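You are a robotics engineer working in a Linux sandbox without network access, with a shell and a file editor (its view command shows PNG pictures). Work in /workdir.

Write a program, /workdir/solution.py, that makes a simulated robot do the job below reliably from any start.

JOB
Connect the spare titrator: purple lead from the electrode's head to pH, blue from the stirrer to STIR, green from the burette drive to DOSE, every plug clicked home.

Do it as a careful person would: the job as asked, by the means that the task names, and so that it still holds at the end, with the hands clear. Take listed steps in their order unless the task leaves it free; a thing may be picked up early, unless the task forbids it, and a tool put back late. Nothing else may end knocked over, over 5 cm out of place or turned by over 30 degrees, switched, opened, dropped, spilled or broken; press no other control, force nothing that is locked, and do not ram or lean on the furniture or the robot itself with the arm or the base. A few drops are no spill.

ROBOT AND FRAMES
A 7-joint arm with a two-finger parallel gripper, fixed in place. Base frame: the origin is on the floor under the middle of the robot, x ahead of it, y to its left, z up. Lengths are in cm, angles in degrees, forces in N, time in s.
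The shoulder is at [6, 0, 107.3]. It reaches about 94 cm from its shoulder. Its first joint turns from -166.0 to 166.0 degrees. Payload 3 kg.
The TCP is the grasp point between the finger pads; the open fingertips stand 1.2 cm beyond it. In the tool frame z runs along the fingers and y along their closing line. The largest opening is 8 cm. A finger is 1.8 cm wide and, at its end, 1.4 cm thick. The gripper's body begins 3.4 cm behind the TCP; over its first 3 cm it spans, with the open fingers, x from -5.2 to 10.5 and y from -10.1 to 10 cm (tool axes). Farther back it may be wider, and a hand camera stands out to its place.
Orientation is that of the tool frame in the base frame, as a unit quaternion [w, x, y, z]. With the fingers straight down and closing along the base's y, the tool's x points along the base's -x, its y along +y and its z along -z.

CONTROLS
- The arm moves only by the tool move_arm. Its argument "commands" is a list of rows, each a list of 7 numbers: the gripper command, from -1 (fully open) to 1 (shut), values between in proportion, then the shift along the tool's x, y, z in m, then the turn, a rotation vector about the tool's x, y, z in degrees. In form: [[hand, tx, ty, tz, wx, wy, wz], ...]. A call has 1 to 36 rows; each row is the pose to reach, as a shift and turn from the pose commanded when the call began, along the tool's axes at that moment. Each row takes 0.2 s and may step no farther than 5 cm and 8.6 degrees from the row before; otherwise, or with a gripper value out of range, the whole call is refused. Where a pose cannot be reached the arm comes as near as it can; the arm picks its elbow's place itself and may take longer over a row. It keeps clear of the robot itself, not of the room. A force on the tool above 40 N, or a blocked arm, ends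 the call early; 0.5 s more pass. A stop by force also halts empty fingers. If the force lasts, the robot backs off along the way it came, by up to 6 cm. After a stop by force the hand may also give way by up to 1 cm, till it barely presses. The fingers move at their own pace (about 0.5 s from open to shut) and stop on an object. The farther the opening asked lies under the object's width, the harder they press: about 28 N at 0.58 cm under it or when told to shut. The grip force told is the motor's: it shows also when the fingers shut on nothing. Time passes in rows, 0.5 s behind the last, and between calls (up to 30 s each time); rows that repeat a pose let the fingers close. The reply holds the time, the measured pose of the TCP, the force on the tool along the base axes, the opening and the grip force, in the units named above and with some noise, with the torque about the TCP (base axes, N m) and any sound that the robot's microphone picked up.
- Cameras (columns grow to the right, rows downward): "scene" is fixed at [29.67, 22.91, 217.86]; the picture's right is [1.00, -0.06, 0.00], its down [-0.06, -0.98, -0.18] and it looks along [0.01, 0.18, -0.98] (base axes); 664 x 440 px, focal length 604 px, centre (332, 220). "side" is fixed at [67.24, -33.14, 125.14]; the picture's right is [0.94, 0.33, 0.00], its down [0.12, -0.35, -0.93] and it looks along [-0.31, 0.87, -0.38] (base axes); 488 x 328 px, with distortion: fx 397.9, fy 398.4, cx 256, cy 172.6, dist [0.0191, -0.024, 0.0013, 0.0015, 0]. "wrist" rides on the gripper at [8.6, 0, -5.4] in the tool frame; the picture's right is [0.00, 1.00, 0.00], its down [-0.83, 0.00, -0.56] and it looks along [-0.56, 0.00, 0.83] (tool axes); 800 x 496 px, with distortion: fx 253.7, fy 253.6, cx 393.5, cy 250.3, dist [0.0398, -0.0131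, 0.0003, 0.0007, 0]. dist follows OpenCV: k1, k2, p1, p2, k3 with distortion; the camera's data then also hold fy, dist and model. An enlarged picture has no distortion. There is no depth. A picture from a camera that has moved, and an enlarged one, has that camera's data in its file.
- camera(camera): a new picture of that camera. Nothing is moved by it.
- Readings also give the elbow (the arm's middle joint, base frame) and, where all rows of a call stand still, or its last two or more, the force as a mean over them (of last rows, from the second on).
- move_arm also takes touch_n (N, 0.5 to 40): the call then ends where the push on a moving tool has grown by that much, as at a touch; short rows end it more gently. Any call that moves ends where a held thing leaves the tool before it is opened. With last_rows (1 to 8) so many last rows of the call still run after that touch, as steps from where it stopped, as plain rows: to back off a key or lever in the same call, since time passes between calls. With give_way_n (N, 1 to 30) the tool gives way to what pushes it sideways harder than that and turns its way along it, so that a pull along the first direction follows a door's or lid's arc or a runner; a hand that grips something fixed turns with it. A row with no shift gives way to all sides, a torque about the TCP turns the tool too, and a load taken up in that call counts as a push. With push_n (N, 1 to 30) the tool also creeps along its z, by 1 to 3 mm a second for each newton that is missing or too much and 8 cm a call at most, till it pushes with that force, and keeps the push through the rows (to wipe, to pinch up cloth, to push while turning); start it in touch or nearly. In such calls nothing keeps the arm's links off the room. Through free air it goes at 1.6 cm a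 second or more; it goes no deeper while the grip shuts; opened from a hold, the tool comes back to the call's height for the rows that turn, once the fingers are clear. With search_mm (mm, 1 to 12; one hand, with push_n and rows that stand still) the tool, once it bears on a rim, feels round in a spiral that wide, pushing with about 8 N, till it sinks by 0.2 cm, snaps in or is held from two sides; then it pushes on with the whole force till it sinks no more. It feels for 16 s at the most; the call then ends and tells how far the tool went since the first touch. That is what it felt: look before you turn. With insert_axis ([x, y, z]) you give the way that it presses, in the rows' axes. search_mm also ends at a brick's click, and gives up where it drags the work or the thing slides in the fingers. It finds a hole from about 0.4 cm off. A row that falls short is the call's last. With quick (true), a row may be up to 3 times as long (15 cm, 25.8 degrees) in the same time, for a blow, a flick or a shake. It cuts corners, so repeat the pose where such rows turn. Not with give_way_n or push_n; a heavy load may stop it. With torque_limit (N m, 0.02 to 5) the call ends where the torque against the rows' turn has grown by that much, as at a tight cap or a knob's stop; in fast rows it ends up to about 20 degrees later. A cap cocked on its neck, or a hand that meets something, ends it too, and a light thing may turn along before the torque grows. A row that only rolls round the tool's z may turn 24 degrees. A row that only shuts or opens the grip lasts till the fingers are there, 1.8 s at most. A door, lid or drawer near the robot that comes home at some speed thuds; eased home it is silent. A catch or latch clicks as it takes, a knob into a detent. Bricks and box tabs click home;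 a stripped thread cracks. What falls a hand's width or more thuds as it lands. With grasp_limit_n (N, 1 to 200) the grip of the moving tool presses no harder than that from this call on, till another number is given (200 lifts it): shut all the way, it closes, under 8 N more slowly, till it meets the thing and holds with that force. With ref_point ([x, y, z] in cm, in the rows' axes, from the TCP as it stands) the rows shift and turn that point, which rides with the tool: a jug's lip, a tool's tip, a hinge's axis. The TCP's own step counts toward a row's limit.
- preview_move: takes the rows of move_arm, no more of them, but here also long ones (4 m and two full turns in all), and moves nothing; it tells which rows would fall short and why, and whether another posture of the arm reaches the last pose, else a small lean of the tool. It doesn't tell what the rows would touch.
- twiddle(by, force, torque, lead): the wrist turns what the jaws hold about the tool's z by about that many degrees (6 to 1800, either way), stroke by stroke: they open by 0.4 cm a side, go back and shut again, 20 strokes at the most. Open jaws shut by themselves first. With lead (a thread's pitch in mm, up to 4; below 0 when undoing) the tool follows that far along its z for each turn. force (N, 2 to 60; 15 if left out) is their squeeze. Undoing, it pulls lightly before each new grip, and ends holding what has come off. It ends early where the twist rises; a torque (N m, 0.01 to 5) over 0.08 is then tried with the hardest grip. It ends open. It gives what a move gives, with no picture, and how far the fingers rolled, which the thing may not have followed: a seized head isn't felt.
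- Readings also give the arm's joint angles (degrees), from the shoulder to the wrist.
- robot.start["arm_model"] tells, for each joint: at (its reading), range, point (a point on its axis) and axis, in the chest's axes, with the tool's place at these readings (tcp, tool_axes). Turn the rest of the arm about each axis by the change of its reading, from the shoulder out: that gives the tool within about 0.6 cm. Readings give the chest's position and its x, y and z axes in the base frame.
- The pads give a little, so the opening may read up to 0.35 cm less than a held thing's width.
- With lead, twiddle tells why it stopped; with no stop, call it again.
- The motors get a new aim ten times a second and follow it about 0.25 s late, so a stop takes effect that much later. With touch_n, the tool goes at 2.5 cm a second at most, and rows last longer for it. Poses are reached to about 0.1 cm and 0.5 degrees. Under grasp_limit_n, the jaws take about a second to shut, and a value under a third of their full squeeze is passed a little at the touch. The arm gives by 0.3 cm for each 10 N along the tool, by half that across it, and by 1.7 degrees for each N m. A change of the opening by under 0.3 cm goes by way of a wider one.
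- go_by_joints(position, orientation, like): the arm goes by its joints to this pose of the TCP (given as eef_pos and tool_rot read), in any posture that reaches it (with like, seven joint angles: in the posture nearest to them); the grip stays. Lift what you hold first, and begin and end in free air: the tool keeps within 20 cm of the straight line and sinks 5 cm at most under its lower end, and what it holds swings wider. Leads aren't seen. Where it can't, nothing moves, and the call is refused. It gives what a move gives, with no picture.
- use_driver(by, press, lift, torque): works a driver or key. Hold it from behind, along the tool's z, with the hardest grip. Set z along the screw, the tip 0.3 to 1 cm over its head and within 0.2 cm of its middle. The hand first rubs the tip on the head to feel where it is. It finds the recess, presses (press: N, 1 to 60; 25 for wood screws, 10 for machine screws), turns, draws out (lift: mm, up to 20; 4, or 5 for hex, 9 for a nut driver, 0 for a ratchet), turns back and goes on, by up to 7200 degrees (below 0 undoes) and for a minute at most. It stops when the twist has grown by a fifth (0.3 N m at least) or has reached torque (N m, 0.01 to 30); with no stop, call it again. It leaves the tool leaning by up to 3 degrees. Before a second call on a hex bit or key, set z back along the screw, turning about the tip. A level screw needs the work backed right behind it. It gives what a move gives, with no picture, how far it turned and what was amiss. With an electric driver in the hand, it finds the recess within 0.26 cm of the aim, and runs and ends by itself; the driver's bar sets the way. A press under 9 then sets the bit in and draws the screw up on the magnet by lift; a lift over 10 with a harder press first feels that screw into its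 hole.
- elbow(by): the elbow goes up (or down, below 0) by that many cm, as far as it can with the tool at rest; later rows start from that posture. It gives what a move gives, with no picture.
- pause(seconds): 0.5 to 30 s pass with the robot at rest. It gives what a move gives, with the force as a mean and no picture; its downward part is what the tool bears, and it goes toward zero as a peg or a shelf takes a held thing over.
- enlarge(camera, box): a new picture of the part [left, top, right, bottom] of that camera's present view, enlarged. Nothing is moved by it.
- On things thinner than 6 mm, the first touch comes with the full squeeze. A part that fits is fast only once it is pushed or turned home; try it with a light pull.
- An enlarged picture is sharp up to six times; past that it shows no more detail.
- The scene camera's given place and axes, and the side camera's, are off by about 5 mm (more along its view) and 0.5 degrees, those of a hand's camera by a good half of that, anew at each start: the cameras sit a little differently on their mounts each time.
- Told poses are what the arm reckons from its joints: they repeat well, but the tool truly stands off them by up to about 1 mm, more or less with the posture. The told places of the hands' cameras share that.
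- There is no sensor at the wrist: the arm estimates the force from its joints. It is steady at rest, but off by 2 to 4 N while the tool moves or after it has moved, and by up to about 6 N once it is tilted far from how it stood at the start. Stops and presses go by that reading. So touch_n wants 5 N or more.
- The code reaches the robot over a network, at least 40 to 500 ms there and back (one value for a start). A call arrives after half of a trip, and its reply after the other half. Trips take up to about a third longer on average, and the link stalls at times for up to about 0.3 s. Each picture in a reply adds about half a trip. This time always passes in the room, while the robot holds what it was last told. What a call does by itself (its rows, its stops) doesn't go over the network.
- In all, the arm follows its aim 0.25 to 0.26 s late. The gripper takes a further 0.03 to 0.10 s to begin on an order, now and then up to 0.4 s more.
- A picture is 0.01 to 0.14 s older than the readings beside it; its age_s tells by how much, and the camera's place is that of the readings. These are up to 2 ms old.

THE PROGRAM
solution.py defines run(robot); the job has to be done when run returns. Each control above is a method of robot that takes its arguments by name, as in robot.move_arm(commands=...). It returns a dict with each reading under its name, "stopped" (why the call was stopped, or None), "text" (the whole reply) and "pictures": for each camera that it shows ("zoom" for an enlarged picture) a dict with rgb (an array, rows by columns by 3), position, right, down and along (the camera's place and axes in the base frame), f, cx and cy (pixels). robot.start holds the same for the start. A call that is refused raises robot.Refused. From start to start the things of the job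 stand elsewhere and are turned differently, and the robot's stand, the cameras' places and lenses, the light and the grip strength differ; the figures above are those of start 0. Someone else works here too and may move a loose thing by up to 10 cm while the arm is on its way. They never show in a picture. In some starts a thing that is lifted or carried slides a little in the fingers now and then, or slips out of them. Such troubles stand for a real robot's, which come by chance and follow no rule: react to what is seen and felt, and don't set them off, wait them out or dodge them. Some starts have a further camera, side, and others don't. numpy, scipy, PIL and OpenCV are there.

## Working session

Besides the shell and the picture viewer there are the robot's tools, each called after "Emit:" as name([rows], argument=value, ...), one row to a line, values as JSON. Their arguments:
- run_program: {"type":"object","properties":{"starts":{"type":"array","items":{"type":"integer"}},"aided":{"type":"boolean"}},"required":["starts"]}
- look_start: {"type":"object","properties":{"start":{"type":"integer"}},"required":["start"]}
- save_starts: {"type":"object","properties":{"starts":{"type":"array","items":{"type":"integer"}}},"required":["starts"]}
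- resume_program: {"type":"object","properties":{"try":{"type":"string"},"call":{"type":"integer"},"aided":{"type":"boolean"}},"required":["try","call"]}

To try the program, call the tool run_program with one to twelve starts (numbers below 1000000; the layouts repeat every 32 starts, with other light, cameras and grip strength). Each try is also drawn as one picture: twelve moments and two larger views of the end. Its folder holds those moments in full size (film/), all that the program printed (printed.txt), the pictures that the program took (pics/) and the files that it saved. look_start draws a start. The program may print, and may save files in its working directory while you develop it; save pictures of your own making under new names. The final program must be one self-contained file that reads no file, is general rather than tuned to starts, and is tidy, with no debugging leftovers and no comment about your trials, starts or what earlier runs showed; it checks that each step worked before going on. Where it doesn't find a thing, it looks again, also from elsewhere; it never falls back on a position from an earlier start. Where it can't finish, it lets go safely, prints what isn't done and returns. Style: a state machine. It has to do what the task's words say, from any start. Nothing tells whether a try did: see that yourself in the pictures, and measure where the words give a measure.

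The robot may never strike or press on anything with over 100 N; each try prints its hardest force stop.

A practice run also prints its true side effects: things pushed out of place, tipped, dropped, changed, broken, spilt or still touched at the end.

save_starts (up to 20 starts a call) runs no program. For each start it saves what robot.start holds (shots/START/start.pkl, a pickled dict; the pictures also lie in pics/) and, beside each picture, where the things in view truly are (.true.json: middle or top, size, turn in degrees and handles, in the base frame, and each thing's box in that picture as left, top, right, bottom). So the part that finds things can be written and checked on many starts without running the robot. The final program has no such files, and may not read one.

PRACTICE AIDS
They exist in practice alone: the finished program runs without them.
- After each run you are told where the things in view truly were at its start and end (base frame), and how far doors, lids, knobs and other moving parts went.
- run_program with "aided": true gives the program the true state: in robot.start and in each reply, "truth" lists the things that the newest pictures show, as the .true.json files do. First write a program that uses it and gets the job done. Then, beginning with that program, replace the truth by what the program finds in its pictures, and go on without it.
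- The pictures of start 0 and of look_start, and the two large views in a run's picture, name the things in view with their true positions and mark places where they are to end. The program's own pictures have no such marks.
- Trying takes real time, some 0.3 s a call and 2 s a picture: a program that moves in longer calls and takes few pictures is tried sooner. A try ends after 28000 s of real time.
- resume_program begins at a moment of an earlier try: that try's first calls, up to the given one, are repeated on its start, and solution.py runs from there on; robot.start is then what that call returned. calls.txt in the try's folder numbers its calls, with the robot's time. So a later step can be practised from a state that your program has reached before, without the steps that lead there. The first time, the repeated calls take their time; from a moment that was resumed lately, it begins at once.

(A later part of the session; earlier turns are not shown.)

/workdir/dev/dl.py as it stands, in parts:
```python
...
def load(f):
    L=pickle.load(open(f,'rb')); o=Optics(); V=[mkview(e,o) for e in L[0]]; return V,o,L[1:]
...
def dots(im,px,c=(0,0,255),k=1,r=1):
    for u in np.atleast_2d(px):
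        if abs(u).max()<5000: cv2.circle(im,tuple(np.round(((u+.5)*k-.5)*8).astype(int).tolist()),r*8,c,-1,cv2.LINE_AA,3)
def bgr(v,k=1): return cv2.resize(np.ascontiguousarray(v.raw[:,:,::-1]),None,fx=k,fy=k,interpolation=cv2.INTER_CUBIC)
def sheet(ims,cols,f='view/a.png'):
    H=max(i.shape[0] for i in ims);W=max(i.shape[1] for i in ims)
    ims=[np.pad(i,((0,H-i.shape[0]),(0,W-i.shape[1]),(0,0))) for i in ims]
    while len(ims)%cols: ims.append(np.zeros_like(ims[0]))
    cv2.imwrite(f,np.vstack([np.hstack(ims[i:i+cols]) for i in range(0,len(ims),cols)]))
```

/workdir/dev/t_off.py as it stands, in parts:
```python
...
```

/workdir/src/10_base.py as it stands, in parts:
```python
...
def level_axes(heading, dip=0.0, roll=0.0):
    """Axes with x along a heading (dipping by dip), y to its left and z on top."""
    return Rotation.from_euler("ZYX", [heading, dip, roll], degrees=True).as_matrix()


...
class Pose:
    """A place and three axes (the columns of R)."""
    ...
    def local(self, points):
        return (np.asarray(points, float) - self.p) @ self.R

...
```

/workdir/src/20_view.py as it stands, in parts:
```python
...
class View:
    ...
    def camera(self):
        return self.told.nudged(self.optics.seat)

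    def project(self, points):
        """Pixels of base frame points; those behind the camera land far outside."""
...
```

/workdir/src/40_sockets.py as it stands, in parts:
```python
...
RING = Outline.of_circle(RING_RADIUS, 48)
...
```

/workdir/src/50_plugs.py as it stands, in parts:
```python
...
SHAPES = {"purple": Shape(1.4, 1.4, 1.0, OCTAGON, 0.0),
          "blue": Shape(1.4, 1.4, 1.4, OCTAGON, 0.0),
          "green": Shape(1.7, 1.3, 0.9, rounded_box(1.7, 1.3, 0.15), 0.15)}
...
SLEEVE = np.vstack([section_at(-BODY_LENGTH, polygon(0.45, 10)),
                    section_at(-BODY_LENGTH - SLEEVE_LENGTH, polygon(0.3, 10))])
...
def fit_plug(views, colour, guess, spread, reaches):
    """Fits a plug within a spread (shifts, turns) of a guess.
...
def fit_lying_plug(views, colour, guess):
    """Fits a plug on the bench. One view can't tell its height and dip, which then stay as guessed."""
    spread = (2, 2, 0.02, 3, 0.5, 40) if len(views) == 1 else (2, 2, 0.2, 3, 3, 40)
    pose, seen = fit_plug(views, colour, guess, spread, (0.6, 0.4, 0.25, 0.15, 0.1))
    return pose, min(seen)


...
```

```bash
        return cv2.getStructuringElement(cv2.MORPH_ELLIPSE, (size, size))

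    def grown(self, cells, radius):
        return cv2.dilate(cells.astype(np.float32), self.disc(radius)).astype(cells.dtype)

    def thick(self, cells, radius):
        """Those parts of a mask that a disc of this radius fits into."""
        return cv2.morphologyEx(cells.astype(np.uint8), cv2.MORPH_OPEN, self.disc(radius)) > 0


class Bench:
    """The devices with their sockets, and what else stands and lies before them."""

    def __init__(self, faces, head, views):
        titrator = faces["titrator"]
        self.frame = titrator.shifted(-SOCKET_HEIGHT * UP)
        self.chart = chart = Chart(self.frame)
        on_titrator = lambda colour: titrator * Pose([0, FACES["titrator"][colour], 0])
        self.sockets = [Socket("pH", "purple", on_titrator("purple"), 29.5),
                        Socket("the electrode's head", "purple", head, 25.0),
                        Socket("the stirrer", "blue", faces["stirrer"], 26.0),
                        Socket("STIR", "blue", on_titrator("blue"), 29.5),
                        Socket("the burette drive", "green", faces["drive"], 26.0),
                        Socket("DOSE", "green", on_titrator("green"), 29.5)]
        self.devices = np.max([chart.block(faces[name], *block[:3]) * np.float32(block[3])
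                               for name, blocks in DEVICE_BLOCKS.items() for block in blocks], axis=0)
        bare, shown = zip(*(self.bare(view) for view in views))
        self.ever_bare, shown = np.any(bare, axis=0), np.any(shown, axis=0)
        rows = np.flatnonzero(self.ever_bare.sum(axis=1) > 0.5 * shown.sum(axis=1))
        columns = np.flatnonzero(self.ever_bare.sum(axis=0) > 0.25 * shown.sum(axis=0))
        self.top = np.zeros(chart.shape, bool)
        self.top[rows[0] + 2:, columns[0] + 2:columns[-1] - 1] = True
        self.depth = -chart.x[rows[0], 0]
        self.clutter = np.zeros(chart.shape, bool)
        for view in views:
            self.note_clutter(view)

    def side(self, pose):
        return self.frame.local(pose.p)[1]

    def heading(self, pose):
        """The heading of a plug, or of a hand with its camera behind, counted the way the wrist can turn."""
        x, y, _ = pose.R[:, 1] @ self.frame.R
        return wrap(np.degrees(np.arctan2(-x, y)) - 35) + 35

    def bare(self, view):
        """The cells that show the bare bench, and all that the view shows."""
        chart = self.chart
        pixels = chart.pixels(view, 0.0)
        shown, shade = view.shows(pixels), np.log(sample(view.rgb, pixels) + 8)
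        light = shade.mean(axis=2)
        hue = shade - light[..., None]
        strip = shown & (np.abs(chart.x + 9) < 7) & (np.abs(chart.y) < 28)
        alike = np.linalg.norm(hue - np.median(hue[strip], axis=0), axis=2) < 0.09
        return shown & alike & (np.abs(light - np.median(light[strip]) + 0.1) < 0.5), shown

    def note_clutter(self, view):
        """Notes what stands on the bench besides the leads, where the devices don't hide it."""
        chart = self.chart
        bare, shown = self.bare(view)
        self.ever_bare |= bare
        leads = chart.grown(np.any([chart.coloured(view, colour, 0.0) for colour in HUES], axis=0), 0.45)
        other = self.top & ~bare & ~leads & ((chart.x < -0.8) | ~self.ever_bare) & (self.devices == 0)
        self.clutter = np.where(shown, chart.thick(other & shown, 0.9), self.clutter)

    def heights(self, plugs=()):
        """How high things stand over each cell, with these loose plugs."""
        chart = self.chart
        layers = [self.devices, self.clutter * np.float32(CLUTTER_HEIGHT)]
        layers += [chart.block(socket.pose, -4, 0, 0.9) * np.float32(SOCKET_HEIGHT + 0.8)
                   for socket in self.sockets if socket.plugged and not socket.upright]
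        layers += [chart.block(plug, -3.7, 0.9, 0.7) * np.float32(1.3) for plug in plugs]
        return np.max(layers, axis=0)

    def clears(self, heights, points):
        return bool(np.all(points[:, 2] - self.frame.p[2] > heights[self.chart.cells(points)]))

    def plug_patches(self, view, colour):
        """Poses, up to their sense, for the patches of a colour that are as thick as a plug."""
        chart, height = self.chart, SHAPES[colour].height / 2
        cells = chart.thick(chart.coloured(view, colour, height) & (self.devices == 0), 0.45)
        count, labels, stats, _ = cv2.connectedComponentsWithStats(cells.astype(np.uint8))
        seats = view.project([socket.pose(BODY_MIDDLE) for socket in self.sockets if socket.colour == colour])
        for label in range(1, count):
            if 1.3 < stats[label, cv2.CC_STAT_AREA] * chart.CELL ** 2 < 13:
                places = chart.places[labels == label]
                axis = np.linalg.eigh(np.cov(places.T))[1][:, 1]
                middle = self.frame * Pose([*places.mean(axis=0), height], level_axes(np.degrees(np.arctan2(*axis[::-1]))))
                if np.linalg.norm(seats - view.project(middle.p), axis=1).min() > 1.5 * view.scale(middle.p):
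                    yield middle * Pose(-BODY_MIDDLE)

    def find_plugs(self, view, colour):
        """The poses of the plugs of a colour that lie on the bench, the surest first."""
        found = []
        for guess in self.plug_patches(view, colour):
            pose, seen = fit_lying_plug([view], colour, guess)
            evidence, pose = max(((tail_evidence(view, colour, p), p) for p in (pose, turned_round(pose))),
                                 key=lambda sense: sense[0])
            if seen > 0.3 and evidence > 1.1 and self.chart.grown(self.top, 2.5)[self.chart.cells(pose.p)]:
                found.append((seen + evidence, pose))
        return [pose for _, pose in sorted(found, key=lambda plug: -plug[0])][:2]

    def find_cable(self, view, colour, plug):
        """Bench x and y of a loose plug and of the first stretch of its cable."""
        chart = self.chart
        near = np.linalg.norm(chart.places - self.frame.local(plug.p)[:2], axis=2) < 24
        own = chart.coloured(view, colour, 0.25) & near & (self.devices == 0)
        own &= ~chart.block(plug, -4, 1, 1.3)
        own |= chart.block(plug, -BODY_LENGTH, 0, SHAPES[colour].width / 2) | chart.block(plug, -4.2, -3, 0.35)
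        _, labels = cv2.connectedComponents(chart.grown(own, 1.5).astype(np.uint8))
        return chart.places[own & (labels == labels[chart.cells(plug(BODY_MIDDLE))])]


EOF
cat > src/65_hand.py <<'EOF'
# ---------------------------------------------------------------- planning for the hand

GRASP_BACK = 2.6      # from a plug's front face to the TCP
GRASP_GAP = 0.48      # from the bench to the fingertips in a grasp, so that they pass over cables
RAKE_GAP, RAKE_LEAN = 0.12, 27.0
FINGER_THICKNESS = 1.4


def prism(profile, half_width):
    """Points on a part of the hand that has this profile in the tool's x and z."""
    corners = np.array(profile, float)
    rim = np.vstack([np.linspace(a, b, int(np.linalg.norm(b - a)) + 1, endpoint=False)
                     for a, b in zip(corners, np.roll(corners, -1, axis=0))])
    return np.array([[x, y, z] for y in np.linspace(-half_width, half_width, int(2.5 * half_width) + 2) for x, z in rim])


HAND_FRONT = prism([(-5.2, -4.65), (-2.9, -4.65), (-2.9, -8.4), (-5.2, -8.4)], 1.4)
HAND = np.vstack([HAND_FRONT,
                  prism([(-1.7, -3.4), (1.7, -3.4), (3.0, -11), (-3.0, -11)], 10.1),
                  prism([(-4.6, -11), (4.6, -11), (4.6, -22), (-4.6, -22)], 9.0),
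                  prism([(7.45, -6.2), (9.45, -4.85), (11.1, -7.0), (9.1, -8.5), (3.0, -10.0)], 1.3)])
FINGER_PROFILE = [(-0.86, 0.95), (-0.6, 1.2), (0.6, 1.2), (0.86, 0.95), (1.0, -3.4), (-1.0, -3.4)]


def hand_points(opening, closing=False):
    """Points on the hand; when it is closing, also on all that its fingers pass through."""
    if closing:
        return np.vstack([HAND, prism(FINGER_PROFILE, opening / 2 + FINGER_THICKNESS)])
    finger = prism(FINGER_PROFILE, FINGER_THICKNESS / 2)
    return np.vstack([HAND] + [finger + [0, side * (opening + FINGER_THICKNESS) / 2, 0] for side in (-1, 1)])


def tip_drop(lean):
    """How far the fingertips reach below the TCP."""
    return max(z * np.cos(np.radians(lean)) + x * np.sin(np.radians(lean)) for x, z in FINGER_PROFILE) + 0.03


def hand_at(frame, out, side, height, lean, heading=0.0):
    """A pose of the hand before the devices."""
    return frame * Pose([-out, side, height], level_axes(heading) @ hand_axes(lean))


def grasp_of(plug, colour, lean):
    """The hand's pose for holding a plug by the rear of its body."""
    return plug * Pose([-GRASP_BACK, 0, GRASP_GAP + tip_drop(lean) - SHAPES[colour].height / 2], hand_axes(lean))


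def plan_grasp(bench, heights, plug, socket):
    """A pose and an opening with which the hand can take a lying plug, or None."""
    dip = np.degrees(np.arcsin(-plug.R[2, 0]))
    for tilt, spare in itertools.product((dip, 0.0), (2.2, 1.0)):
        pose = grasp_of(Pose(plug.p, level_axes(plug.heading, tilt)) * Pose([0, 0, 0]), socket.colour, socket.lean)
        opening = SHAPES[socket.colour].width + spare
        if bench.heading(plug) > -140 and bench.clears(heights, pose(hand_points(opening, closing=True))):
            return pose, opening
    return None


def between(start, end, count):
    """Poses spread evenly along a straight move."""
    spin = rotation_vector(start.R.T @ end.R)
    return [Pose(start.p + (end.p - start.p) * s, start.R @ rotation(spin * s)) for s in np.arange(1, count + 1) / count]


def rake_starts(bench, heights, plug, cable):
    """Poses from which the fingertips reach down behind a lead, as (how far along it, opening, pose)."""
    sense = 1.0 if bench.heading(plug) > 0 else -1.0
    body = bench.frame.local(plug([-1.2, 0, 0]))[1]
    for along, opening in itertools.product(np.arange(0, 20, 1.0), (6.0, 3.0, 0.0)):
        half = (opening + FINGER_THICKNESS) / 2
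        side = body - sense * (along + half)
        touched = [cable[np.abs(cable[:, 1] - side - y) < 0.9, 0] for y in (-half, half)]
        if all(len(xs) for xs in touched):
            innermost = max(xs.max() for xs in touched)
            for spare in (1.0, 0.55):
                pose = hand_at(bench.frame, -innermost - spare, side, RAKE_GAP + tip_drop(RAKE_LEAN), RAKE_LEAN)
                if bench.clears(heights, pose(hand_points(opening))):
                    yield along, opening, pose
                    break


def plan_rake(bench, plug, socket, cable, others, earlier):
    """A stroke of the fingertips that draws a plug to where it can be taken: (opening, start, end), or None.

    It keeps away from the other plugs, and from the starts of earlier strokes.
    """
    chart, frame, colour = bench.chart, bench.frame, socket.colour
    crowded, fixed = chart.grown(bench.heights(others), 0.15), chart.grown(bench.heights(), 0.3)
    roomy = np.maximum(chart.grown(bench.heights(), 0.9), chart.grown(bench.heights(others), 0.45))
    sense = 1.0 if bench.heading(plug) > 0 else -1.0
    body = frame.local(plug([-1.2, 0, 0]))

    goals = []
    for turn in (0, 15, 30, 45):
        for out in np.arange(1.5 - body[0], bench.depth - 5, 0.5):
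            slide = 0.15 * (out + body[0]) + 0.02 * turn
            goal = frame * Pose([-out, body[1] - sense * slide, body[2]], level_axes(sense * (90 - turn))) * Pose([1.2, 0, 0])
            if plan_grasp(bench, roomy, goal, socket):
                goals.append((out, turn, 0.0))
                break
    goals.append((min(max(12.0, 4 - body[0]), bench.depth - 5), 0, 12.0))

    best, least = None, np.inf
    for (along, opening, start), (out, turn, doubt) in itertools.product(rake_starts(bench, crowded, plug, cable), goals):
        half = (opening + FINGER_THICKNESS) / 2
        if turn and (opening < 6 or along > 2):
            continue
        out = min(out - 0.9 + 0.5 * along, bench.depth - 6)
        pivot = hand_at(frame, out, bench.side(start) + sense * half, frame.local(start.p)[2], RAKE_LEAN, -sense * turn)
        end = pivot * Pose([0, -sense * half, 0])
        stroke, points = between(start, end, 8), hand_points(opening)
        length = frame.local(start.p)[0] - frame.local(end.p)[0]
        cost = (doubt + 1.5 * along + 0.3 * length + 0.5 * (6 - opening) + 0.03 * abs(turn - 15)
                + 8 * sum(np.linalg.norm(start.p - pose.p) < 2 for pose in earlier))
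        if length < 2 or cost >= least or not all(bench.clears(fixed, pose(points)) for pose in stroke):
            continue
        cost += 4 * any(not bench.clears(crowded, pose(points)) for pose in stroke)
        if cost < least:
            best, least = (opening, start, end), cost
    return best


def plan_route(bench, start, goal, points, floor):
    """Stations from one pose of the hand to another: the lowest clear way, at floor's height or more."""
    heights, frame = bench.chart.grown(bench.heights(), 1.0), bench.frame

    def moved(pose, out, height):
        x, y, z = frame.local(pose.p)
        return Pose(frame([min(x, -out), y, max(z, height)]), pose.R)

    lean = lambda pose: np.degrees(np.arctan2(-pose.R[2, 0], -pose.R[2, 2]))
    halfway = frame.R @ level_axes((bench.heading(start) + bench.heading(goal)) / 2) @ hand_axes((lean(start) + lean(goal)) / 2)
    for height, out in itertools.product([floor] + [h for h in (16, 22, 28, 34) if h > floor], (-np.inf, 8, 13)):
        first, last = moved(start, out, height), moved(goal, out, height)
        middle = Pose((first.p + last.p) / 2, halfway)
        if all(bench.clears(heights + 0.5, pose(points)) for pose in between(first, middle, 10) + between(middle, last, 10)):
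            break
    return [moved(start, -np.inf, height), first, middle, last, moved(goal, -np.inf, height), goal]


EOF
python3 - <<'EOF'
p='/workdir/src/65_hand.py'; s=open(p).read()
s=s.replace(" * Pose([0, 0, 0]), socket.colour",", socket.colour")
open(p,'w').write(s)
p='/workdir/src/70_arm.py'; s=open(p).read()
a=s.index("        path, last = [], self.tool"); b=s.index("        while path:")
s=s[:a]+'''        path = []
        for last, station in zip((self.tool, *stations), stations):
            steps = max(np.linalg.norm(station.p - last.p) / step,
                        np.linalg.norm(rotation_vector(last.R.T @ station.R)) / turn)
            path += between(last, station, int(np.ceil(steps - 1e-3)))
'''+s[b:]
open(p,'w').write(s)
EOF
cat > src/80_job.py <<'EOF'
# ---------------------------------------------------------------- the job

LOOKOUT_HEIGHT, CARRY_HEIGHT = 27.0, 8.0
AIM = Pose([-3.0, 0, 2.5])    # where a held plug waits, seen from its socket, so that both are in view
TRIES_PER_SOCKET = 12


class Job:
    """The state machine. Each state is a method that returns the next one."""

    def __init__(self, robot):
        self.arm = Arm(robot)
        self.titrator = self.bench = None
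        self.socket = self.plug = self.view = None    # the socket in hand, its lying plug and where that was seen
        self.others = []                              # the other loose plugs
        self.held = None                              # the held plug's pose in the tool frame
        self.taken_at = None
        self.raked, self.misses, self.inspections = [], 0, 0

    def run(self):
        state = self.search
        while state:
            try:
                state = state()
            except self.arm.robot.Refused as refusal:
                print("A move was refused:", refusal)
                state = None if state == self.finish else self.finish

    # -- helpers

    def travel(self, goal, floor):
        points = hand_points(self.arm.asked_opening)
        if self.held:
            points = np.vstack([points, self.held([[1.5, 0, 0], [0, 0, -0.8]])])
        return self.arm.move(*plan_route(self.bench, self.arm.tool, goal, points, floor))

    def go_to_lookout(self, side):
        self.travel(hand_at(self.bench.frame, 10, side, LOOKOUT_HEIGHT, 0), LOOKOUT_HEIGHT - 3)

    def holds_plug(self):
        return abs(self.arm.opening - SHAPES[self.socket.colour].width + 0.08) < 0.2

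    def let_go(self):
        self.arm.set_opening(SHAPES[self.socket.colour].width + 1.5)
        self.held = None

    def open_sockets(self):
        return [socket for socket in self.bench.sockets if not socket.plugged and socket.tries < TRIES_PER_SOCKET]

    def pairings(self, plugs, colour):
        """The (plug, socket) pairs that may come next. A lead's left end serves its left socket,
        and an upright socket comes last, as the other end would hang in the air."""
        sockets = sorted((s for s in self.open_sockets() if s.colour == colour), key=lambda s: self.bench.side(s.pose))
        if len(sockets) == 1:
            return [(plug, sockets[0]) for plug in plugs]
        if len(plugs) == 2:
            pairs = zip(sorted(plugs, key=self.bench.side), sockets)
        else:
            pairs = [(plug, sockets[int(self.bench.heading(plug) > 0)]) for plug in plugs]
        return sorted(((plug, socket) for plug, socket in pairs if not socket.upright),
                      key=lambda pair: self.bench.sockets.index(pair[1]))

    def room(self, margin=0.3):
        return self.bench.chart.grown(self.bench.heights(self.others), margin)

    def seated(self, socket):
        """The pose of the plug in a socket as the hand sees it from where it is, or None."""
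        return fit_seated_plug(self.arm.zoom(socket.pose(PLUG_ENDS), 1.0), socket.colour, socket.pose)

    @staticmethod
    def is_home(plug, socket):
        return plug is not None and socket.pose.local(plug.p)[0] > -0.3

    # -- states

    def search(self):
        """Looks round from high up for the titrator's row of sockets."""
        arm, height = self.arm, self.arm.tool.p[2]
        for bearing, reach, lean in ((20, 42, 5), (0, 48, 15), (45, 48, 15), (-30, 46, 10), (75, 46, 10),
                                     (20, 55, 0), (20, 35, 25), (-60, 46, 10)):
            arm.move(Pose([0, 0, height], level_axes(bearing)) * Pose([reach, 0, 0], hand_axes(lean)))
            view = arm.look()
            learn_optics(view)
            self.titrator = find_titrator(view)
            if self.titrator:
                return self.survey
        return self.finish

    def survey(self):
        """Measures the devices, the electrode's head and the bench from several sides."""
        arm, frame = self.arm, self.titrator.shifted(-SOCKET_HEIGHT * UP)
        for shift in (0, -5, 4):
            views = []
            for side, heading in ((-14, -10), (14, 10)):
                arm.move(hand_at(frame, 10, side + shift, LOOKOUT_HEIGHT, 0, heading))
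                views.append(arm.look())
            faces = {"titrator": self.titrator, "stirrer": find_device(views, self.titrator, "blue"),
                     "drive": find_device(views, self.titrator, "green")}
            head = faces["stirrer"] and find_head(views[-1], faces["stirrer"])
            if not (head and faces["drive"]):
                continue
            heads = [arm.zoom(head([1, 0, 0]), 2.5)]
            arm.move(hand_at(frame, 7, frame.local(head.p)[1] + 9 + shift / 2, LOOKOUT_HEIGHT - 3, 0, -35))
            views.append(arm.look())
            heads.append(arm.zoom(head([1, 0, 0]), 2.5))
            arm.move(hand_at(frame, 14, 12, 22, 12), hand_at(frame, 12, shift / 2, 13, 22))
            close = [arm.look()] + [arm.zoom(face([[0, y, 0] for y in FACES[name].values()]), 3.0)
                                    for name, face in faces.items()]
            faces, seen = fit_faces(views + close, faces)
            head = fit_head(heads, head)
            if head and min(seen.values()) >= 2:
                self.bench = Bench(faces, head, views)
                return self.choose
            arm.move(hand_at(frame, 12, 0, LOOKOUT_HEIGHT, 0))
        return self.finish

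    def choose(self):
        """Takes up the first lead that still has an open socket."""
        if not self.open_sockets():
            return self.inspect
        self.socket, self.raked = self.open_sockets()[0], []
        return self.locate

    def locate(self):
        """Looks for the lead's loose plugs, from as many places as it takes, and picks one."""
        bench, colour = self.bench, self.socket.colour
        if self.socket.tries >= TRIES_PER_SOCKET:
            return self.choose
        self.socket.tries += 1
        here = np.clip(bench.side(self.arm.tool), -14, 14)
        for side in [here] + sorted((-26, -9, 9, 28), key=lambda side: abs(side - here)):
            self.go_to_lookout(side)
            self.view = self.arm.look()
            bench.note_clutter(self.view)
            plugs = {name: bench.find_plugs(self.view, name) for name in HUES}
            pairs = self.pairings(plugs[colour], colour)
            for state, (plug, socket) in itertools.product((self.grasp, self.rake), pairs):
                self.plug, self.socket = plug, socket
                self.others = [other for found in plugs.values() for other in found if other is not plug]
                if plan_grasp(bench, self.room(), plug, socket) if state == self.grasp else self.stroke():
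                    return state
        self.socket.tries += TRIES_PER_SOCKET // 2
        return self.locate

    def stroke(self):
        cable = self.bench.find_cable(self.view, self.socket.colour, self.plug)
        return plan_rake(self.bench, self.plug, self.socket, cable, self.others, self.raked)

    def rake(self):
        """Draws a lead away from the devices with the fingertips, to make room for the hand."""
        stroke = self.stroke()
        if stroke:
            arm = self.arm
            arm.asked_opening, start, end = stroke
            self.raked.append(start)
            if self.travel(start.shifted(2 * UP), 20):
                arm.move(start, step=0.5, touch_n=10)
                if arm.tool.p[2] < start.p[2] + 0.6:
                    arm.move(start, end, step=1.5, turn=6)
                arm.move(arm.tool * Pose([-0.3, 0, -0.5]), arm.tool.shifted(5 * UP))
        return self.locate

    def grasp(self):
        """Measures the plug from close by, where it lies now, and takes it."""
        arm, bench, colour = self.arm, self.bench, self.socket.colour
        plug, views, room = self.plug, [], self.room(0.15)
        pose, arm.asked_opening = plan_grasp(bench, room, plug, self.socket)
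        for stop in (Pose(plug([-1, 0, 19]), level_axes(plug.heading) @ hand_axes(5)), None):
            if not (self.travel(stop, 22) if stop else self.travel(pose.shifted(2.5 * UP), 0)):
                return self.locate
            views.append(arm.zoom(plug(PLUG_ENDS), 1.5))
            plug, seen = fit_lying_plug(views, colour, plug)
            if seen < 0.5:
                return self.locate
            grasp = plan_grasp(bench, room, plug, self.socket)
            if not grasp:
                return self.rake
            pose, arm.asked_opening = grasp
        arm.move(pose.shifted(1.3 * UP))
        arm.move(pose, step=0.5, touch_n=12)
        if arm.tool.p[2] > pose.p[2] + 0.25:
            arm.move(pose.shifted(5 * UP))
            return self.rake
        arm.set_opening(0.0)
        if not self.holds_plug():
            self.let_go()
            arm.move(pose.shifted(5 * UP))
            return self.rake if arm.opening > 0.8 else self.locate
        held = arm.tool.inverse() * plug
        self.held = Pose(held.p * [1, 0, 1], rotation([0, np.degrees(np.arctan2(-held.R[2, 0], held.R[0, 0])), 0]))
        self.taken_at, self.misses = arm.tool, 0
        return self.carry

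    def carry(self):
        """Brings the plug before its socket."""
        arrived = self.travel(self.socket.pose * AIM * self.held.inverse(), CARRY_HEIGHT)
        if not self.holds_plug():
            self.let_go()
            return self.locate
        return self.aim if arrived else self.put_down

    def aim(self):
        """Sees how the plug now sits in the fingers, and sets its pin before the hole."""
        arm, socket = self.arm, self.socket
        plug = arm.tool * self.held
        view = arm.zoom(np.vstack([plug([[-BODY_LENGTH, 0, 1.0]]), socket.pose([[0, 0, -0.9]])]), 0.6)
        plug = fit_held_plug(view, socket.colour, plug)
        if plug is None:
            return self.put_down
        self.held, self.mouth = arm.tool.inverse() * plug, refit_socket(view, socket)
        for tilt in (0, 2, 4):
            home = self.mouth * Pose([0, 0, 0], level_axes(0, -tilt)) * self.held.inverse()
            if socket.lean < 29 or self.mouth.local(home(HAND_FRONT))[:, 0].max() < -0.1:
                break
        else:
            return self.put_down
        self.home = home
        before = home.shifted(-(SHAPES[socket.colour].pin + 0.35) * self.mouth.R[:, 0])
        arm.move(before.shifted(-0.5 * self.mouth.R[:, 0]), before, step=1.5)
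        if not self.holds_plug():
            self.let_go()
            return self.locate
        return self.insert

    def insert(self):
        """Pushes the plug until it clicks. One that didn't click is drawn back lightly, unless it holds."""
        arm, axis = self.arm, self.mouth.R[:, 0]
        clicked = arm.push(axis, 15 + 5 * self.misses, 4 + self.misses)
        deep = np.dot(arm.tool.p - self.home.p, axis) > -0.3
        if clicked and deep:
            return self.release
        self.misses += 1
        back = arm.tool.shifted(-(SHAPES[self.socket.colour].pin + 0.6) * axis)
        if not arm.move(back, step=0.15, touch_n=7) and deep and np.dot(back.p - arm.tool.p, -axis) > 0.9:
            return self.release
        return self.carry if self.misses < 3 else self.put_down

    def release(self):
        """Lets go of the plug and looks whether it is home."""
        arm, socket = self.arm, self.socket
        self.let_go()
        arm.move(arm.tool.shifted(socket.pose.R @ [-0.5, 0, 5.5]))
        self.plug = self.seated(socket)
        socket.plugged = self.is_home(self.plug, socket)
        if self.plug and not socket.plugged:
            return self.regrip
        return self.choose

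    def regrip(self):
        """Takes hold of a plug that sticks in its socket without being home."""
        arm, socket = self.arm, self.socket
        socket.tries += 2
        pose = self.plug.shifted(0) * Pose([0, 0, 0], self.plug.R.T @ socket.pose.R)
        pose = grasp_of(pose, socket.colour, socket.lean + 2).shifted(socket.pose.R @ [0, 0, -0.3])
        arm.asked_opening = SHAPES[socket.colour].width + 1.5
        if socket.tries < TRIES_PER_SOCKET and self.travel(pose.shifted(socket.pose.R @ [-0.5, 0, 5.5]), 0):
            arm.move(pose, step=0.6, touch_n=10)
            arm.set_opening(0.0)
            if self.holds_plug():
                self.held = arm.tool.inverse() * self.plug
                self.mouth, self.home, self.misses = socket.pose, socket.pose * self.held.inverse(), 1
                return self.insert
            return self.release
        return self.choose

    def put_down(self):
        """Lays the plug back where it was taken, to take it anew."""
        arm = self.arm
        if self.travel(self.taken_at.shifted(1.5 * UP), CARRY_HEIGHT):
            arm.move(self.taken_at, step=0.5, touch_n=6)
        self.let_go()
        arm.move(arm.tool.shifted(5 * UP))
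        return self.locate

    def inspect(self):
        """Looks at every plug once more; a socket whose plug isn't home from any side is open again."""
        bench = self.bench
        self.inspections += 1
        doubtful = [socket for socket in bench.sockets if socket.plugged]
        for side in (-12, 14, 2, 30, -26):
            near = [socket for socket in doubtful if abs(bench.side(socket.pose) - side) < 13]
            if near:
                self.go_to_lookout(side)
            for socket in near:
                plug = self.seated(socket)
                if self.is_home(plug, socket):
                    doubtful.remove(socket)
                elif plug:
                    self.plug, self.socket = plug, socket
        for socket in doubtful:
            socket.plugged = False
        if not doubtful or self.inspections > 3:
            return self.finish
        return self.regrip if self.socket in doubtful and self.plug else self.choose

    def finish(self):
        """Ends with an empty hand, clear of everything, and tells what isn't done."""
        if self.bench is None:
            print("Not done: the devices and their sockets weren't found, so no lead is connected.")
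            return None
        if self.held:
            self.let_go()
        self.go_to_lookout(-8)
        for socket in self.bench.sockets:
            if not socket.plugged:
                print(f"Not done: the {socket.colour} lead isn't home in {socket.name}.")
        return None


def run(robot):
    Job(robot).run()
EOF
cat > dev/trace.py <<'EOF'


# ======== development harness
import pickle,sys,types,time as _time
_m=types.ModuleType(__name__); _m.__dict__.update(globals()); sys.modules[__name__]=_m
LOG=[]; CALLS=[0]; STATE=['']; JOB=[None]
View.__getstate__=lambda s:{k:v for k,v in s.__dict__.items() if k not in('rgb','dark','hsv','masks','tints')}
Arm.__getstate__=lambda s:{k:v for k,v in s.__dict__.items() if k not in('robot','reply')}
Chart.__getstate__=lambda s:{'frame':s.frame}
Chart.__setstate__=lambda s,d:s.__init__(d['frame'])
def B(p):
    b=JOB[0].bench; q=b.frame.local(p.p); return 'u%.2f v%.2f z%.2f h%.0f'%(q[1],-q[0],q[2],b.heading(p))
class Spy:
    def __init__(s,r): s.r=r; s.start=r.start; s.Refused=r.Refused
    def __getattr__(s,n):
        def f(**k):
            CALLS[0]+=1
            r=getattr(s.r,n)(**k)
            if 'eef_pos' in r and JOB[0].bench:
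                w,x,y,z=r['tool_rot']; t=Pose(r['eef_pos'],Rotation.from_quat([x,y,z,w]).as_matrix())
                print('   #%d t%.0f'%(CALLS[0],r['clock']),n[:4],len(k.get('commands',[])),B(t),'F',(np.array(r['ft_force'])@JOB[0].bench.frame.R).round(0).astype(int).tolist(),'w',r['grip_width'],np.round(r['joint angles']).astype(int).tolist(),r.get('heard',''),(r['stopped'] or '')[:110],r.get('the tool went since the first touch',''),file=FULL)
                if r['stopped'] and 'push_n' not in k: NOTES.append('#%d %s'%(CALLS[0],r['stopped'][8:70]))
                if r.get('heard'): NOTES.append(str(r['heard']))
            return r
        return f
NOTES=[]
def _keep(f):
    def g(s,*a):
        v=f(s,*a); LOG.append((f'{STATE[0]}#{CALLS[0]}',v.raw,v.told.p,v.told.R,v.focal,v.centre,v.dist,v.tool.p,v.tool.R,v.opening)); return v
    return g
Arm.look=_keep(Arm.look); Arm.zoom=_keep(Arm.zoom)
def _tell(name,fmt):
    f=globals()[name]
    def g(*a):
        r=f(*a)
        try: t=fmt(r,*a)
        except Exception as e: t=repr(e)
        if t: print('    ',name,t,file=FULL)
        return r
    globals()[name]=g
def _rel(a,b):
    d=a.inverse()*b; return '%s %s'%(d.p.round(2).tolist(),rotation_vector(d.R).round(1).tolist())
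_tell('fit_lying_plug',lambda r,v,c,g:'' if v[0].dist.any() else f'{B(r[0])} dip {np.degrees(-r[0].R[2,0]):.1f} seen {r[1]:.2f}')
_tell('fit_held_plug',lambda r,v,c,g:_rel(g,r) if r else 'NONE')
_tell('refit_socket',lambda r,v,s:_rel(s.pose,r) if r is not s.pose else 'KEPT')
_tell('fit_seated_plug',lambda r,v,c,s:c+' '+(_rel(s,r) if r else 'NONE'))
_tell('plan_rake',lambda r,b,p,*a:f'plug {B(p)} -> '+(f'op {r[0]} {B(r[1])} => {B(r[2])}' if r else 'NONE'))
def run(robot):
    global FULL
    FULL=open('trace.txt','w'); spy=Spy(robot); line=[]
    if RESUME:
        f,n=RESUME; job,name=pickle.load(open(f'/workdir/runs/{f}/states.pkl','rb'))[n]; job=pickle.loads(job); job.arm.robot=spy; job.arm.note(robot.start); state=getattr(job,name); CALLS[0]=int(n)
    else: job=Job(spy); state=job.search
    JOB[0]=job; states={}; t0=_time.process_time()
    try:
        while state and len(line)<MAXSTEPS and not STOP(job,state.__name__):
            n=STATE[0]=state.__name__
            if n in('choose','locate','carry','inspect','grasp','rake') and CALLS[0] not in states: states[CALLS[0]]=(pickle.dumps(job),n)
            print(f'{n} @{CALLS[0]}',job.socket.name if job.socket else '',B(job.plug) if n in('grasp','rake') else '',file=FULL); FULL.flush()
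            c=CALLS[0]; state=state()
            line.append((n[:3] if n!='choose' else '\n'+(job.socket.name[-9:] if job.socket else ''))+(f'@{c}' if n in('choose','rake','put_down','regrip') else '')+(str(NOTES) if NOTES else '')); NOTES.clear()
    finally:
        print(' '.join(line)); print('cpu %.0f'%(_time.process_time()-t0),'plugged',[int(s.plugged) for s in job.bench.sockets] if job.bench else None)
        states[CALLS[0]]=(pickle.dumps(job),state.__name__ if state else 'finish')
        FULL.close(); pickle.dump((LOG,),open('log.pkl','wb')); pickle.dump(states,open('states.pkl','wb'))
RESUME=None; MAXSTEPS=120; STOP=lambda job,n:False
EOF
cat > dev/mk.sh <<'EOF'
#!/bin/bash
# usage: mk.sh ['extra python']
cd /workdir; cat src/[1-8]*.py dev/trace.py > solution.py; echo "$1" >> solution.py; python3 -m py_compile solution.py && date
EOF
chmod +x dev/mk.sh
cat > dev/dl.py <<'EOF'
import glob,pickle,sys,types,json,time
exec(''.join(open(f).read() for f in sorted(glob.glob('/workdir/src/[1-8]*.py'))))
Chart.__setstate__=lambda s,d:s.__init__(d['frame'])
_m=types.ModuleType('<run_path>'); _m.__dict__.update(globals()); sys.modules['<run_path>']=_m
def mkview(e,o):
    v=View.__new__(View); v.tag,v.raw,p,R,v.focal,v.centre,v.dist,tp,tR,v.opening=e[:10]
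    v.told=Pose(p,R); v.tool=Pose(tp,tR); v.optics=o; v.size=np.array(v.raw.shape[1::-1]); return v
def load(f):
    L=pickle.load(open(f,'rb')); o=Optics(); V=[mkview(e,o) for e in L[0]]; return V,o,L[1:]
def loadrun(d,call=None):
    d=glob.glob(f'/workdir/runs/{d}*')[0]
    S=pickle.load(open(d+'/states.pkl','rb')); job=pickle.loads(S[call or max(S)][0])
    return job,[mkview(e,job.arm.optics) for e in pickle.load(open(d+'/log.pkl','rb'))[0]]
def dots(im,px,c=(0,0,255),k=1,r=1):
    for u in np.atleast_2d(px):
        if abs(u).max()<5000: cv2.circle(im,tuple(np.round(((u+.5)*k-.5)*8).astype(int).tolist()),r*8,c,-1,cv2.LINE_AA,3)
def bgr(v,k=1): return cv2.resize(np.ascontiguousarray(v.raw[:,:,::-1]),None,fx=k,fy=k,interpolation=cv2.INTER_CUBIC)
def sheet(ims,cols,f='view/a.png'):
    H=max(i.shape[0] for i in ims);W=max(i.shape[1] for i in ims)
    ims=[np.pad(i,((0,H-i.shape[0]),(0,W-i.shape[1]),(0,0))) for i in ims]
    while len(ims)%cols: ims.append(np.zeros_like(ims[0]))
    cv2.imwrite(f,np.vstack([np.hstack(ims[i:i+cols]) for i in range(0,len(ims),cols)]))
EOF
cat > dev/t_off.py <<'EOF'
exec(open('dev/dl.py').read())
# held / seated fits on run 013
V,o,T=load('runs/013_start8/log.pkl'); d,o.seat,o.gain,_=pickle.load(open('runs/013_start8/state.pkl','rb'))
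held=Pose(*d['held'][1:]); ims=[]
def rel(a,b):
    d=a.inverse()*b; return '%s %s'%(d.p.round(2).tolist(),rotation_vector(d.R).round(1).tolist())
for i in(10,12,14):
    v=V[i]; t=time.time(); g=v.tool*held; p=fit_held_plug(v,'purple',g); print(v.tag,p and rel(g,p),time.time()-t)
    im=bgr(v); dots(im,v.project(p(SHAPES['purple'].corners)),r=2); dots(im,v.project(p(SLEEVE)),(0,255,0),r=2); ims.append(im)
s=Pose(*d['faces']['titrator'][1:])*Pose([0,5,0]); v=V[16]; p=fit_seated_plug(v,'purple',s); print(rel(s,p))
im=bgr(v); dots(im,v.project(p(SHAPES['purple'].corners)),r=2); ims.append(im); sheet(ims,2)
EOF
python3 dev/t_off.py
```

```text
liftedz [0.46, 0.07, -0.11] [1.9, -0.7, 0.1] 0.07788705825805664
frontz [0.39, 0.02, 0.08] [1.6, -3.2, -0.1] 0.06246495246887207
inz [0.37, 0.03, -0.36] [2.1, 3.8, 0.1] 0.06423068046569824Traceback (most recent call last):
  File "/workdir/dev/t_off.py", line 10, in <module>
    s=Pose(*d['faces']['titrator'][1:])*Pose([0,5,0]); v=V[16]; p=fit_seated_plug(v,'purple',s); print(rel(s,p))
                                                                                                       ~~~^^^^^
  File "/workdir/dev/t_off.py", line 6, in rel
    d=a.inverse()*b; return '%s %s'%(d.p.round(2).tolist(),rotation_vector(d.R).round(1).tolist())
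      ~~~~~~~~~~~^~
  File "<string>", line 56, in __mul__
AttributeError: 'NoneType' object has no attribute 'p'
```

View /workdir/view/a.png

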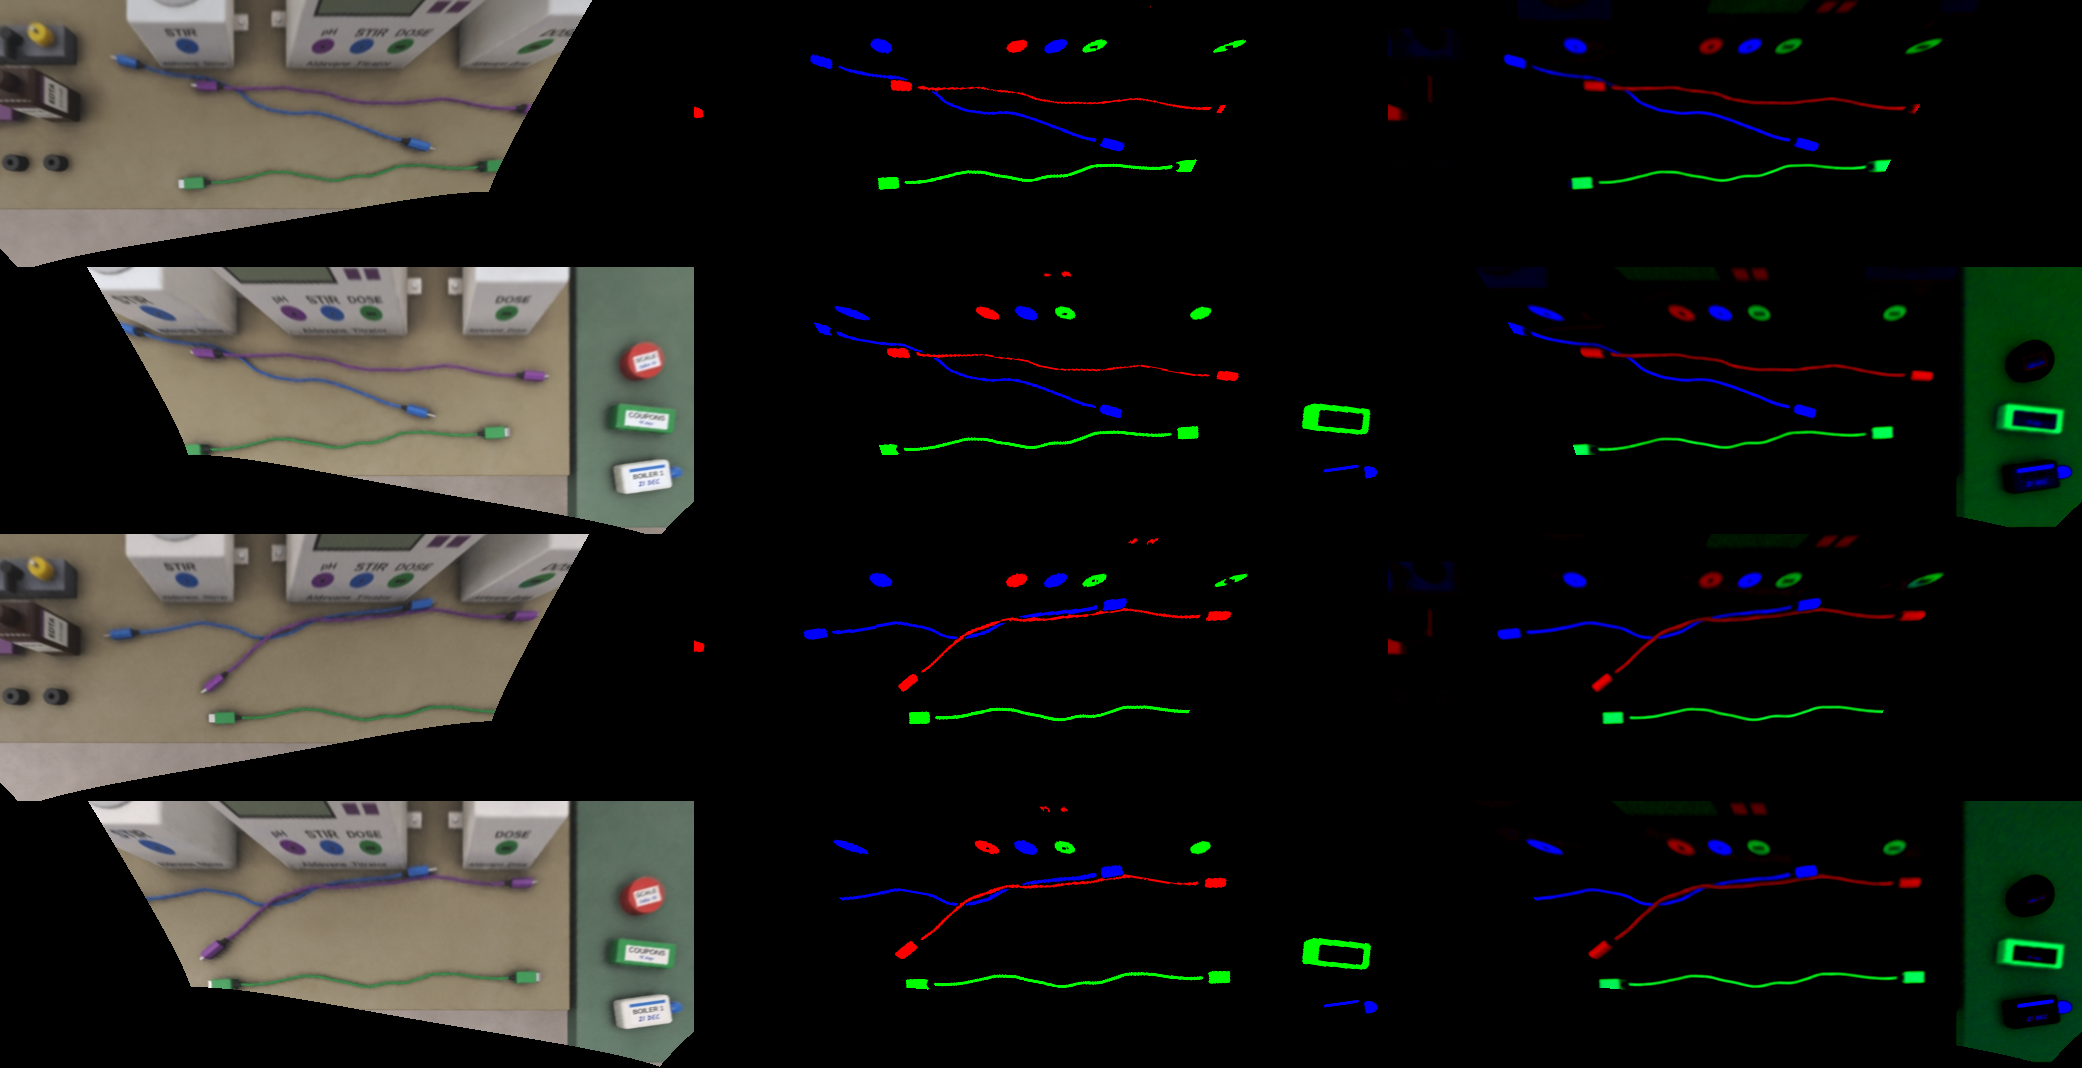

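```bash
cd /workdir && python3 - <<'EOF'
s=open('dev/t_off.py').read()
s=s[:s.index("s=Pose(*d['faces']")]+'''s=Pose(*d['faces']['titrator'][1:])*Pose([0,5,0]); v=V[16]
for gap in(0,0.5,1):
    p,seen=fit_plug([v],'purple',s*Pose([-gap,0,0]),(1,0.015,0.015,10,0.4,0.4),(0.3,0.2,0.12)); print(rel(s,p),seen)
im=bgr(v); dots(im,v.project(s(SHAPES['purple'].corners)),r=2); dots(im,v.project(s(SLEEVE)),(0,255,0),r=2); dots(im,v.project(s(RING.points)),(255,0,0),r=2); ims.append(im); sheet(ims,2)
'''
open('dev/t_off.py','w').write(s)
EOF
python3 dev/t_off.py
```

```text
liftedz [0.46, 0.07, -0.11] [1.9, -0.7, 0.1] 0.11009097099304199
frontz [0.39, 0.02, 0.08] [1.6, -3.2, -0.1] 0.08265113830566406
inz [0.37, 0.03, -0.36] [2.1, 3.8, 0.1] 0.08031058311462402
[-0.4, -0.03, -0.01] [3.5, 0.3, -0.1] [np.float64(0.42)]
[-0.44, -0.03, -0.01] [3.6, 0.2, -0.2] [np.float64(0.38)]
[-0.4, -0.03, -0.01] [5.1, 0.3, -0.2] [np.float64(0.42857142857142855)]
```

View /workdir/view/a.png

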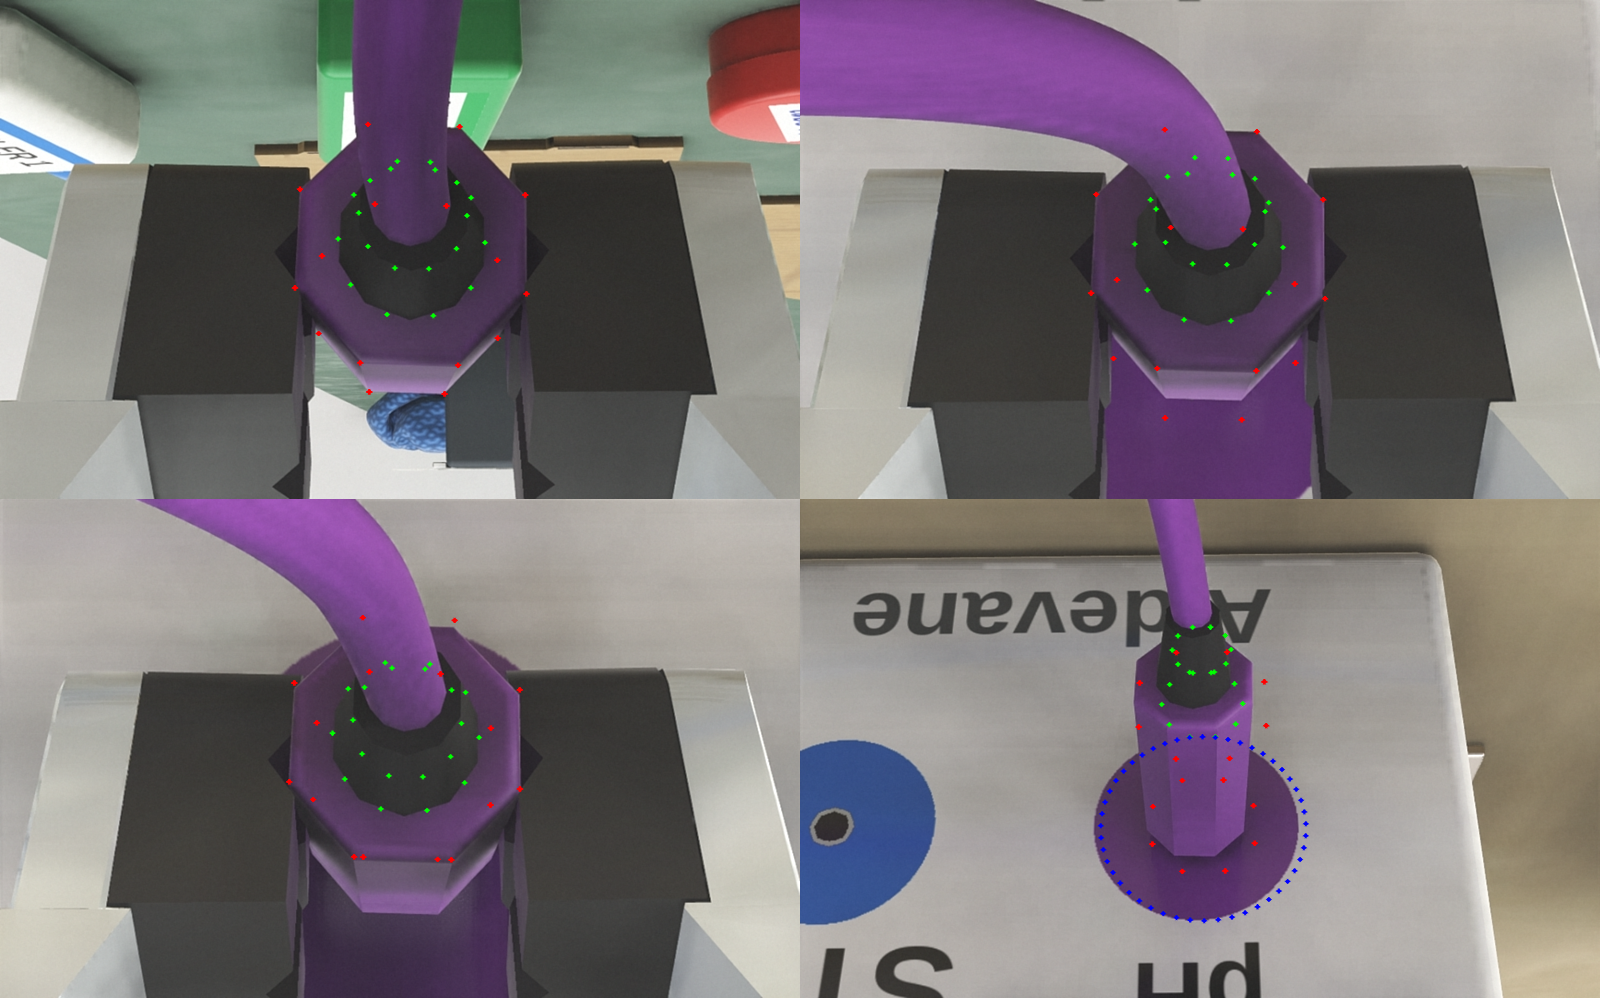

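```bash
cd /workdir && cat > dev/t_off2.py <<'EOF'
exec(open('dev/dl.py').read())
V,o,T=load('runs/013_start8/log.pkl'); d,o.seat,o.gain,_=pickle.load(open('runs/013_start8/state.pkl','rb'))
print(o.seat.round(2))
held=Pose(*d['held'][1:]); ims=[]; b=Pose(*d['bench'][1:]); print(b.p,b.heading,held.p)
for m in([50.5,10.8,74.7],[37.1,38.6,78.9]): print(b.local(m))
v=V[10]; print(v.focal,v.centre,v.tool.local(v.camera.p),v.opening)
im=bgr(v)
C=np.array([[x,s*(v.opening/2+y),z] for x in(-.86,.86) for s in(-1,1) for y in(0,.925) for z in(-.6,.93)])
dots(im,v.project(v.tool(C)),r=3)
g=v.tool*held*Pose([-.5,0,0]); dots(im,v.project(g(SHAPES['purple'].corners)),(0,255,0),r=3); ims.append(im)
v=V[8]; im=bgr(v); g=Pose([50.5,10.8,74.7],level_axes(-49))*Pose([1.5,0,0]); dots(im,v.project(g(SHAPES['purple'].corners)),(0,255,0),r=2); dots(im,v.project(g(SLEEVE)),r=2); dots(im,v.project(g([1,0,0])),r=2); ims.append(im)
for v in V[7:9]+[V[2]]:
    p,s=fit_lying_plug([v],'purple',g); print(g.local(p.p).round(2),s)
sheet(ims,2)
EOF
python3 dev/t_off2.py
```

```text
[-0.08  0.3   0.47  0.1   0.34  0.33]
[41.85043272 36.36779133 74.00604294] 45.119963984716684 [-1.9687108  -0.          2.01185482]
[-12.01362406 -24.17022558   0.69395706]
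[-1.77031149  4.94119053  4.89395706]
[1519.9 1519.9] [ 396.8 -263.5] [ 8.10340173 -0.04421558 -5.08866345] 1.26
[ 0.03  0.06 -0.  ] 0.673469387755102
[ 0.03  0.02 -0.  ] 0.68
[ 0.    0.11 -0.  ] 0.8571428571428571
```

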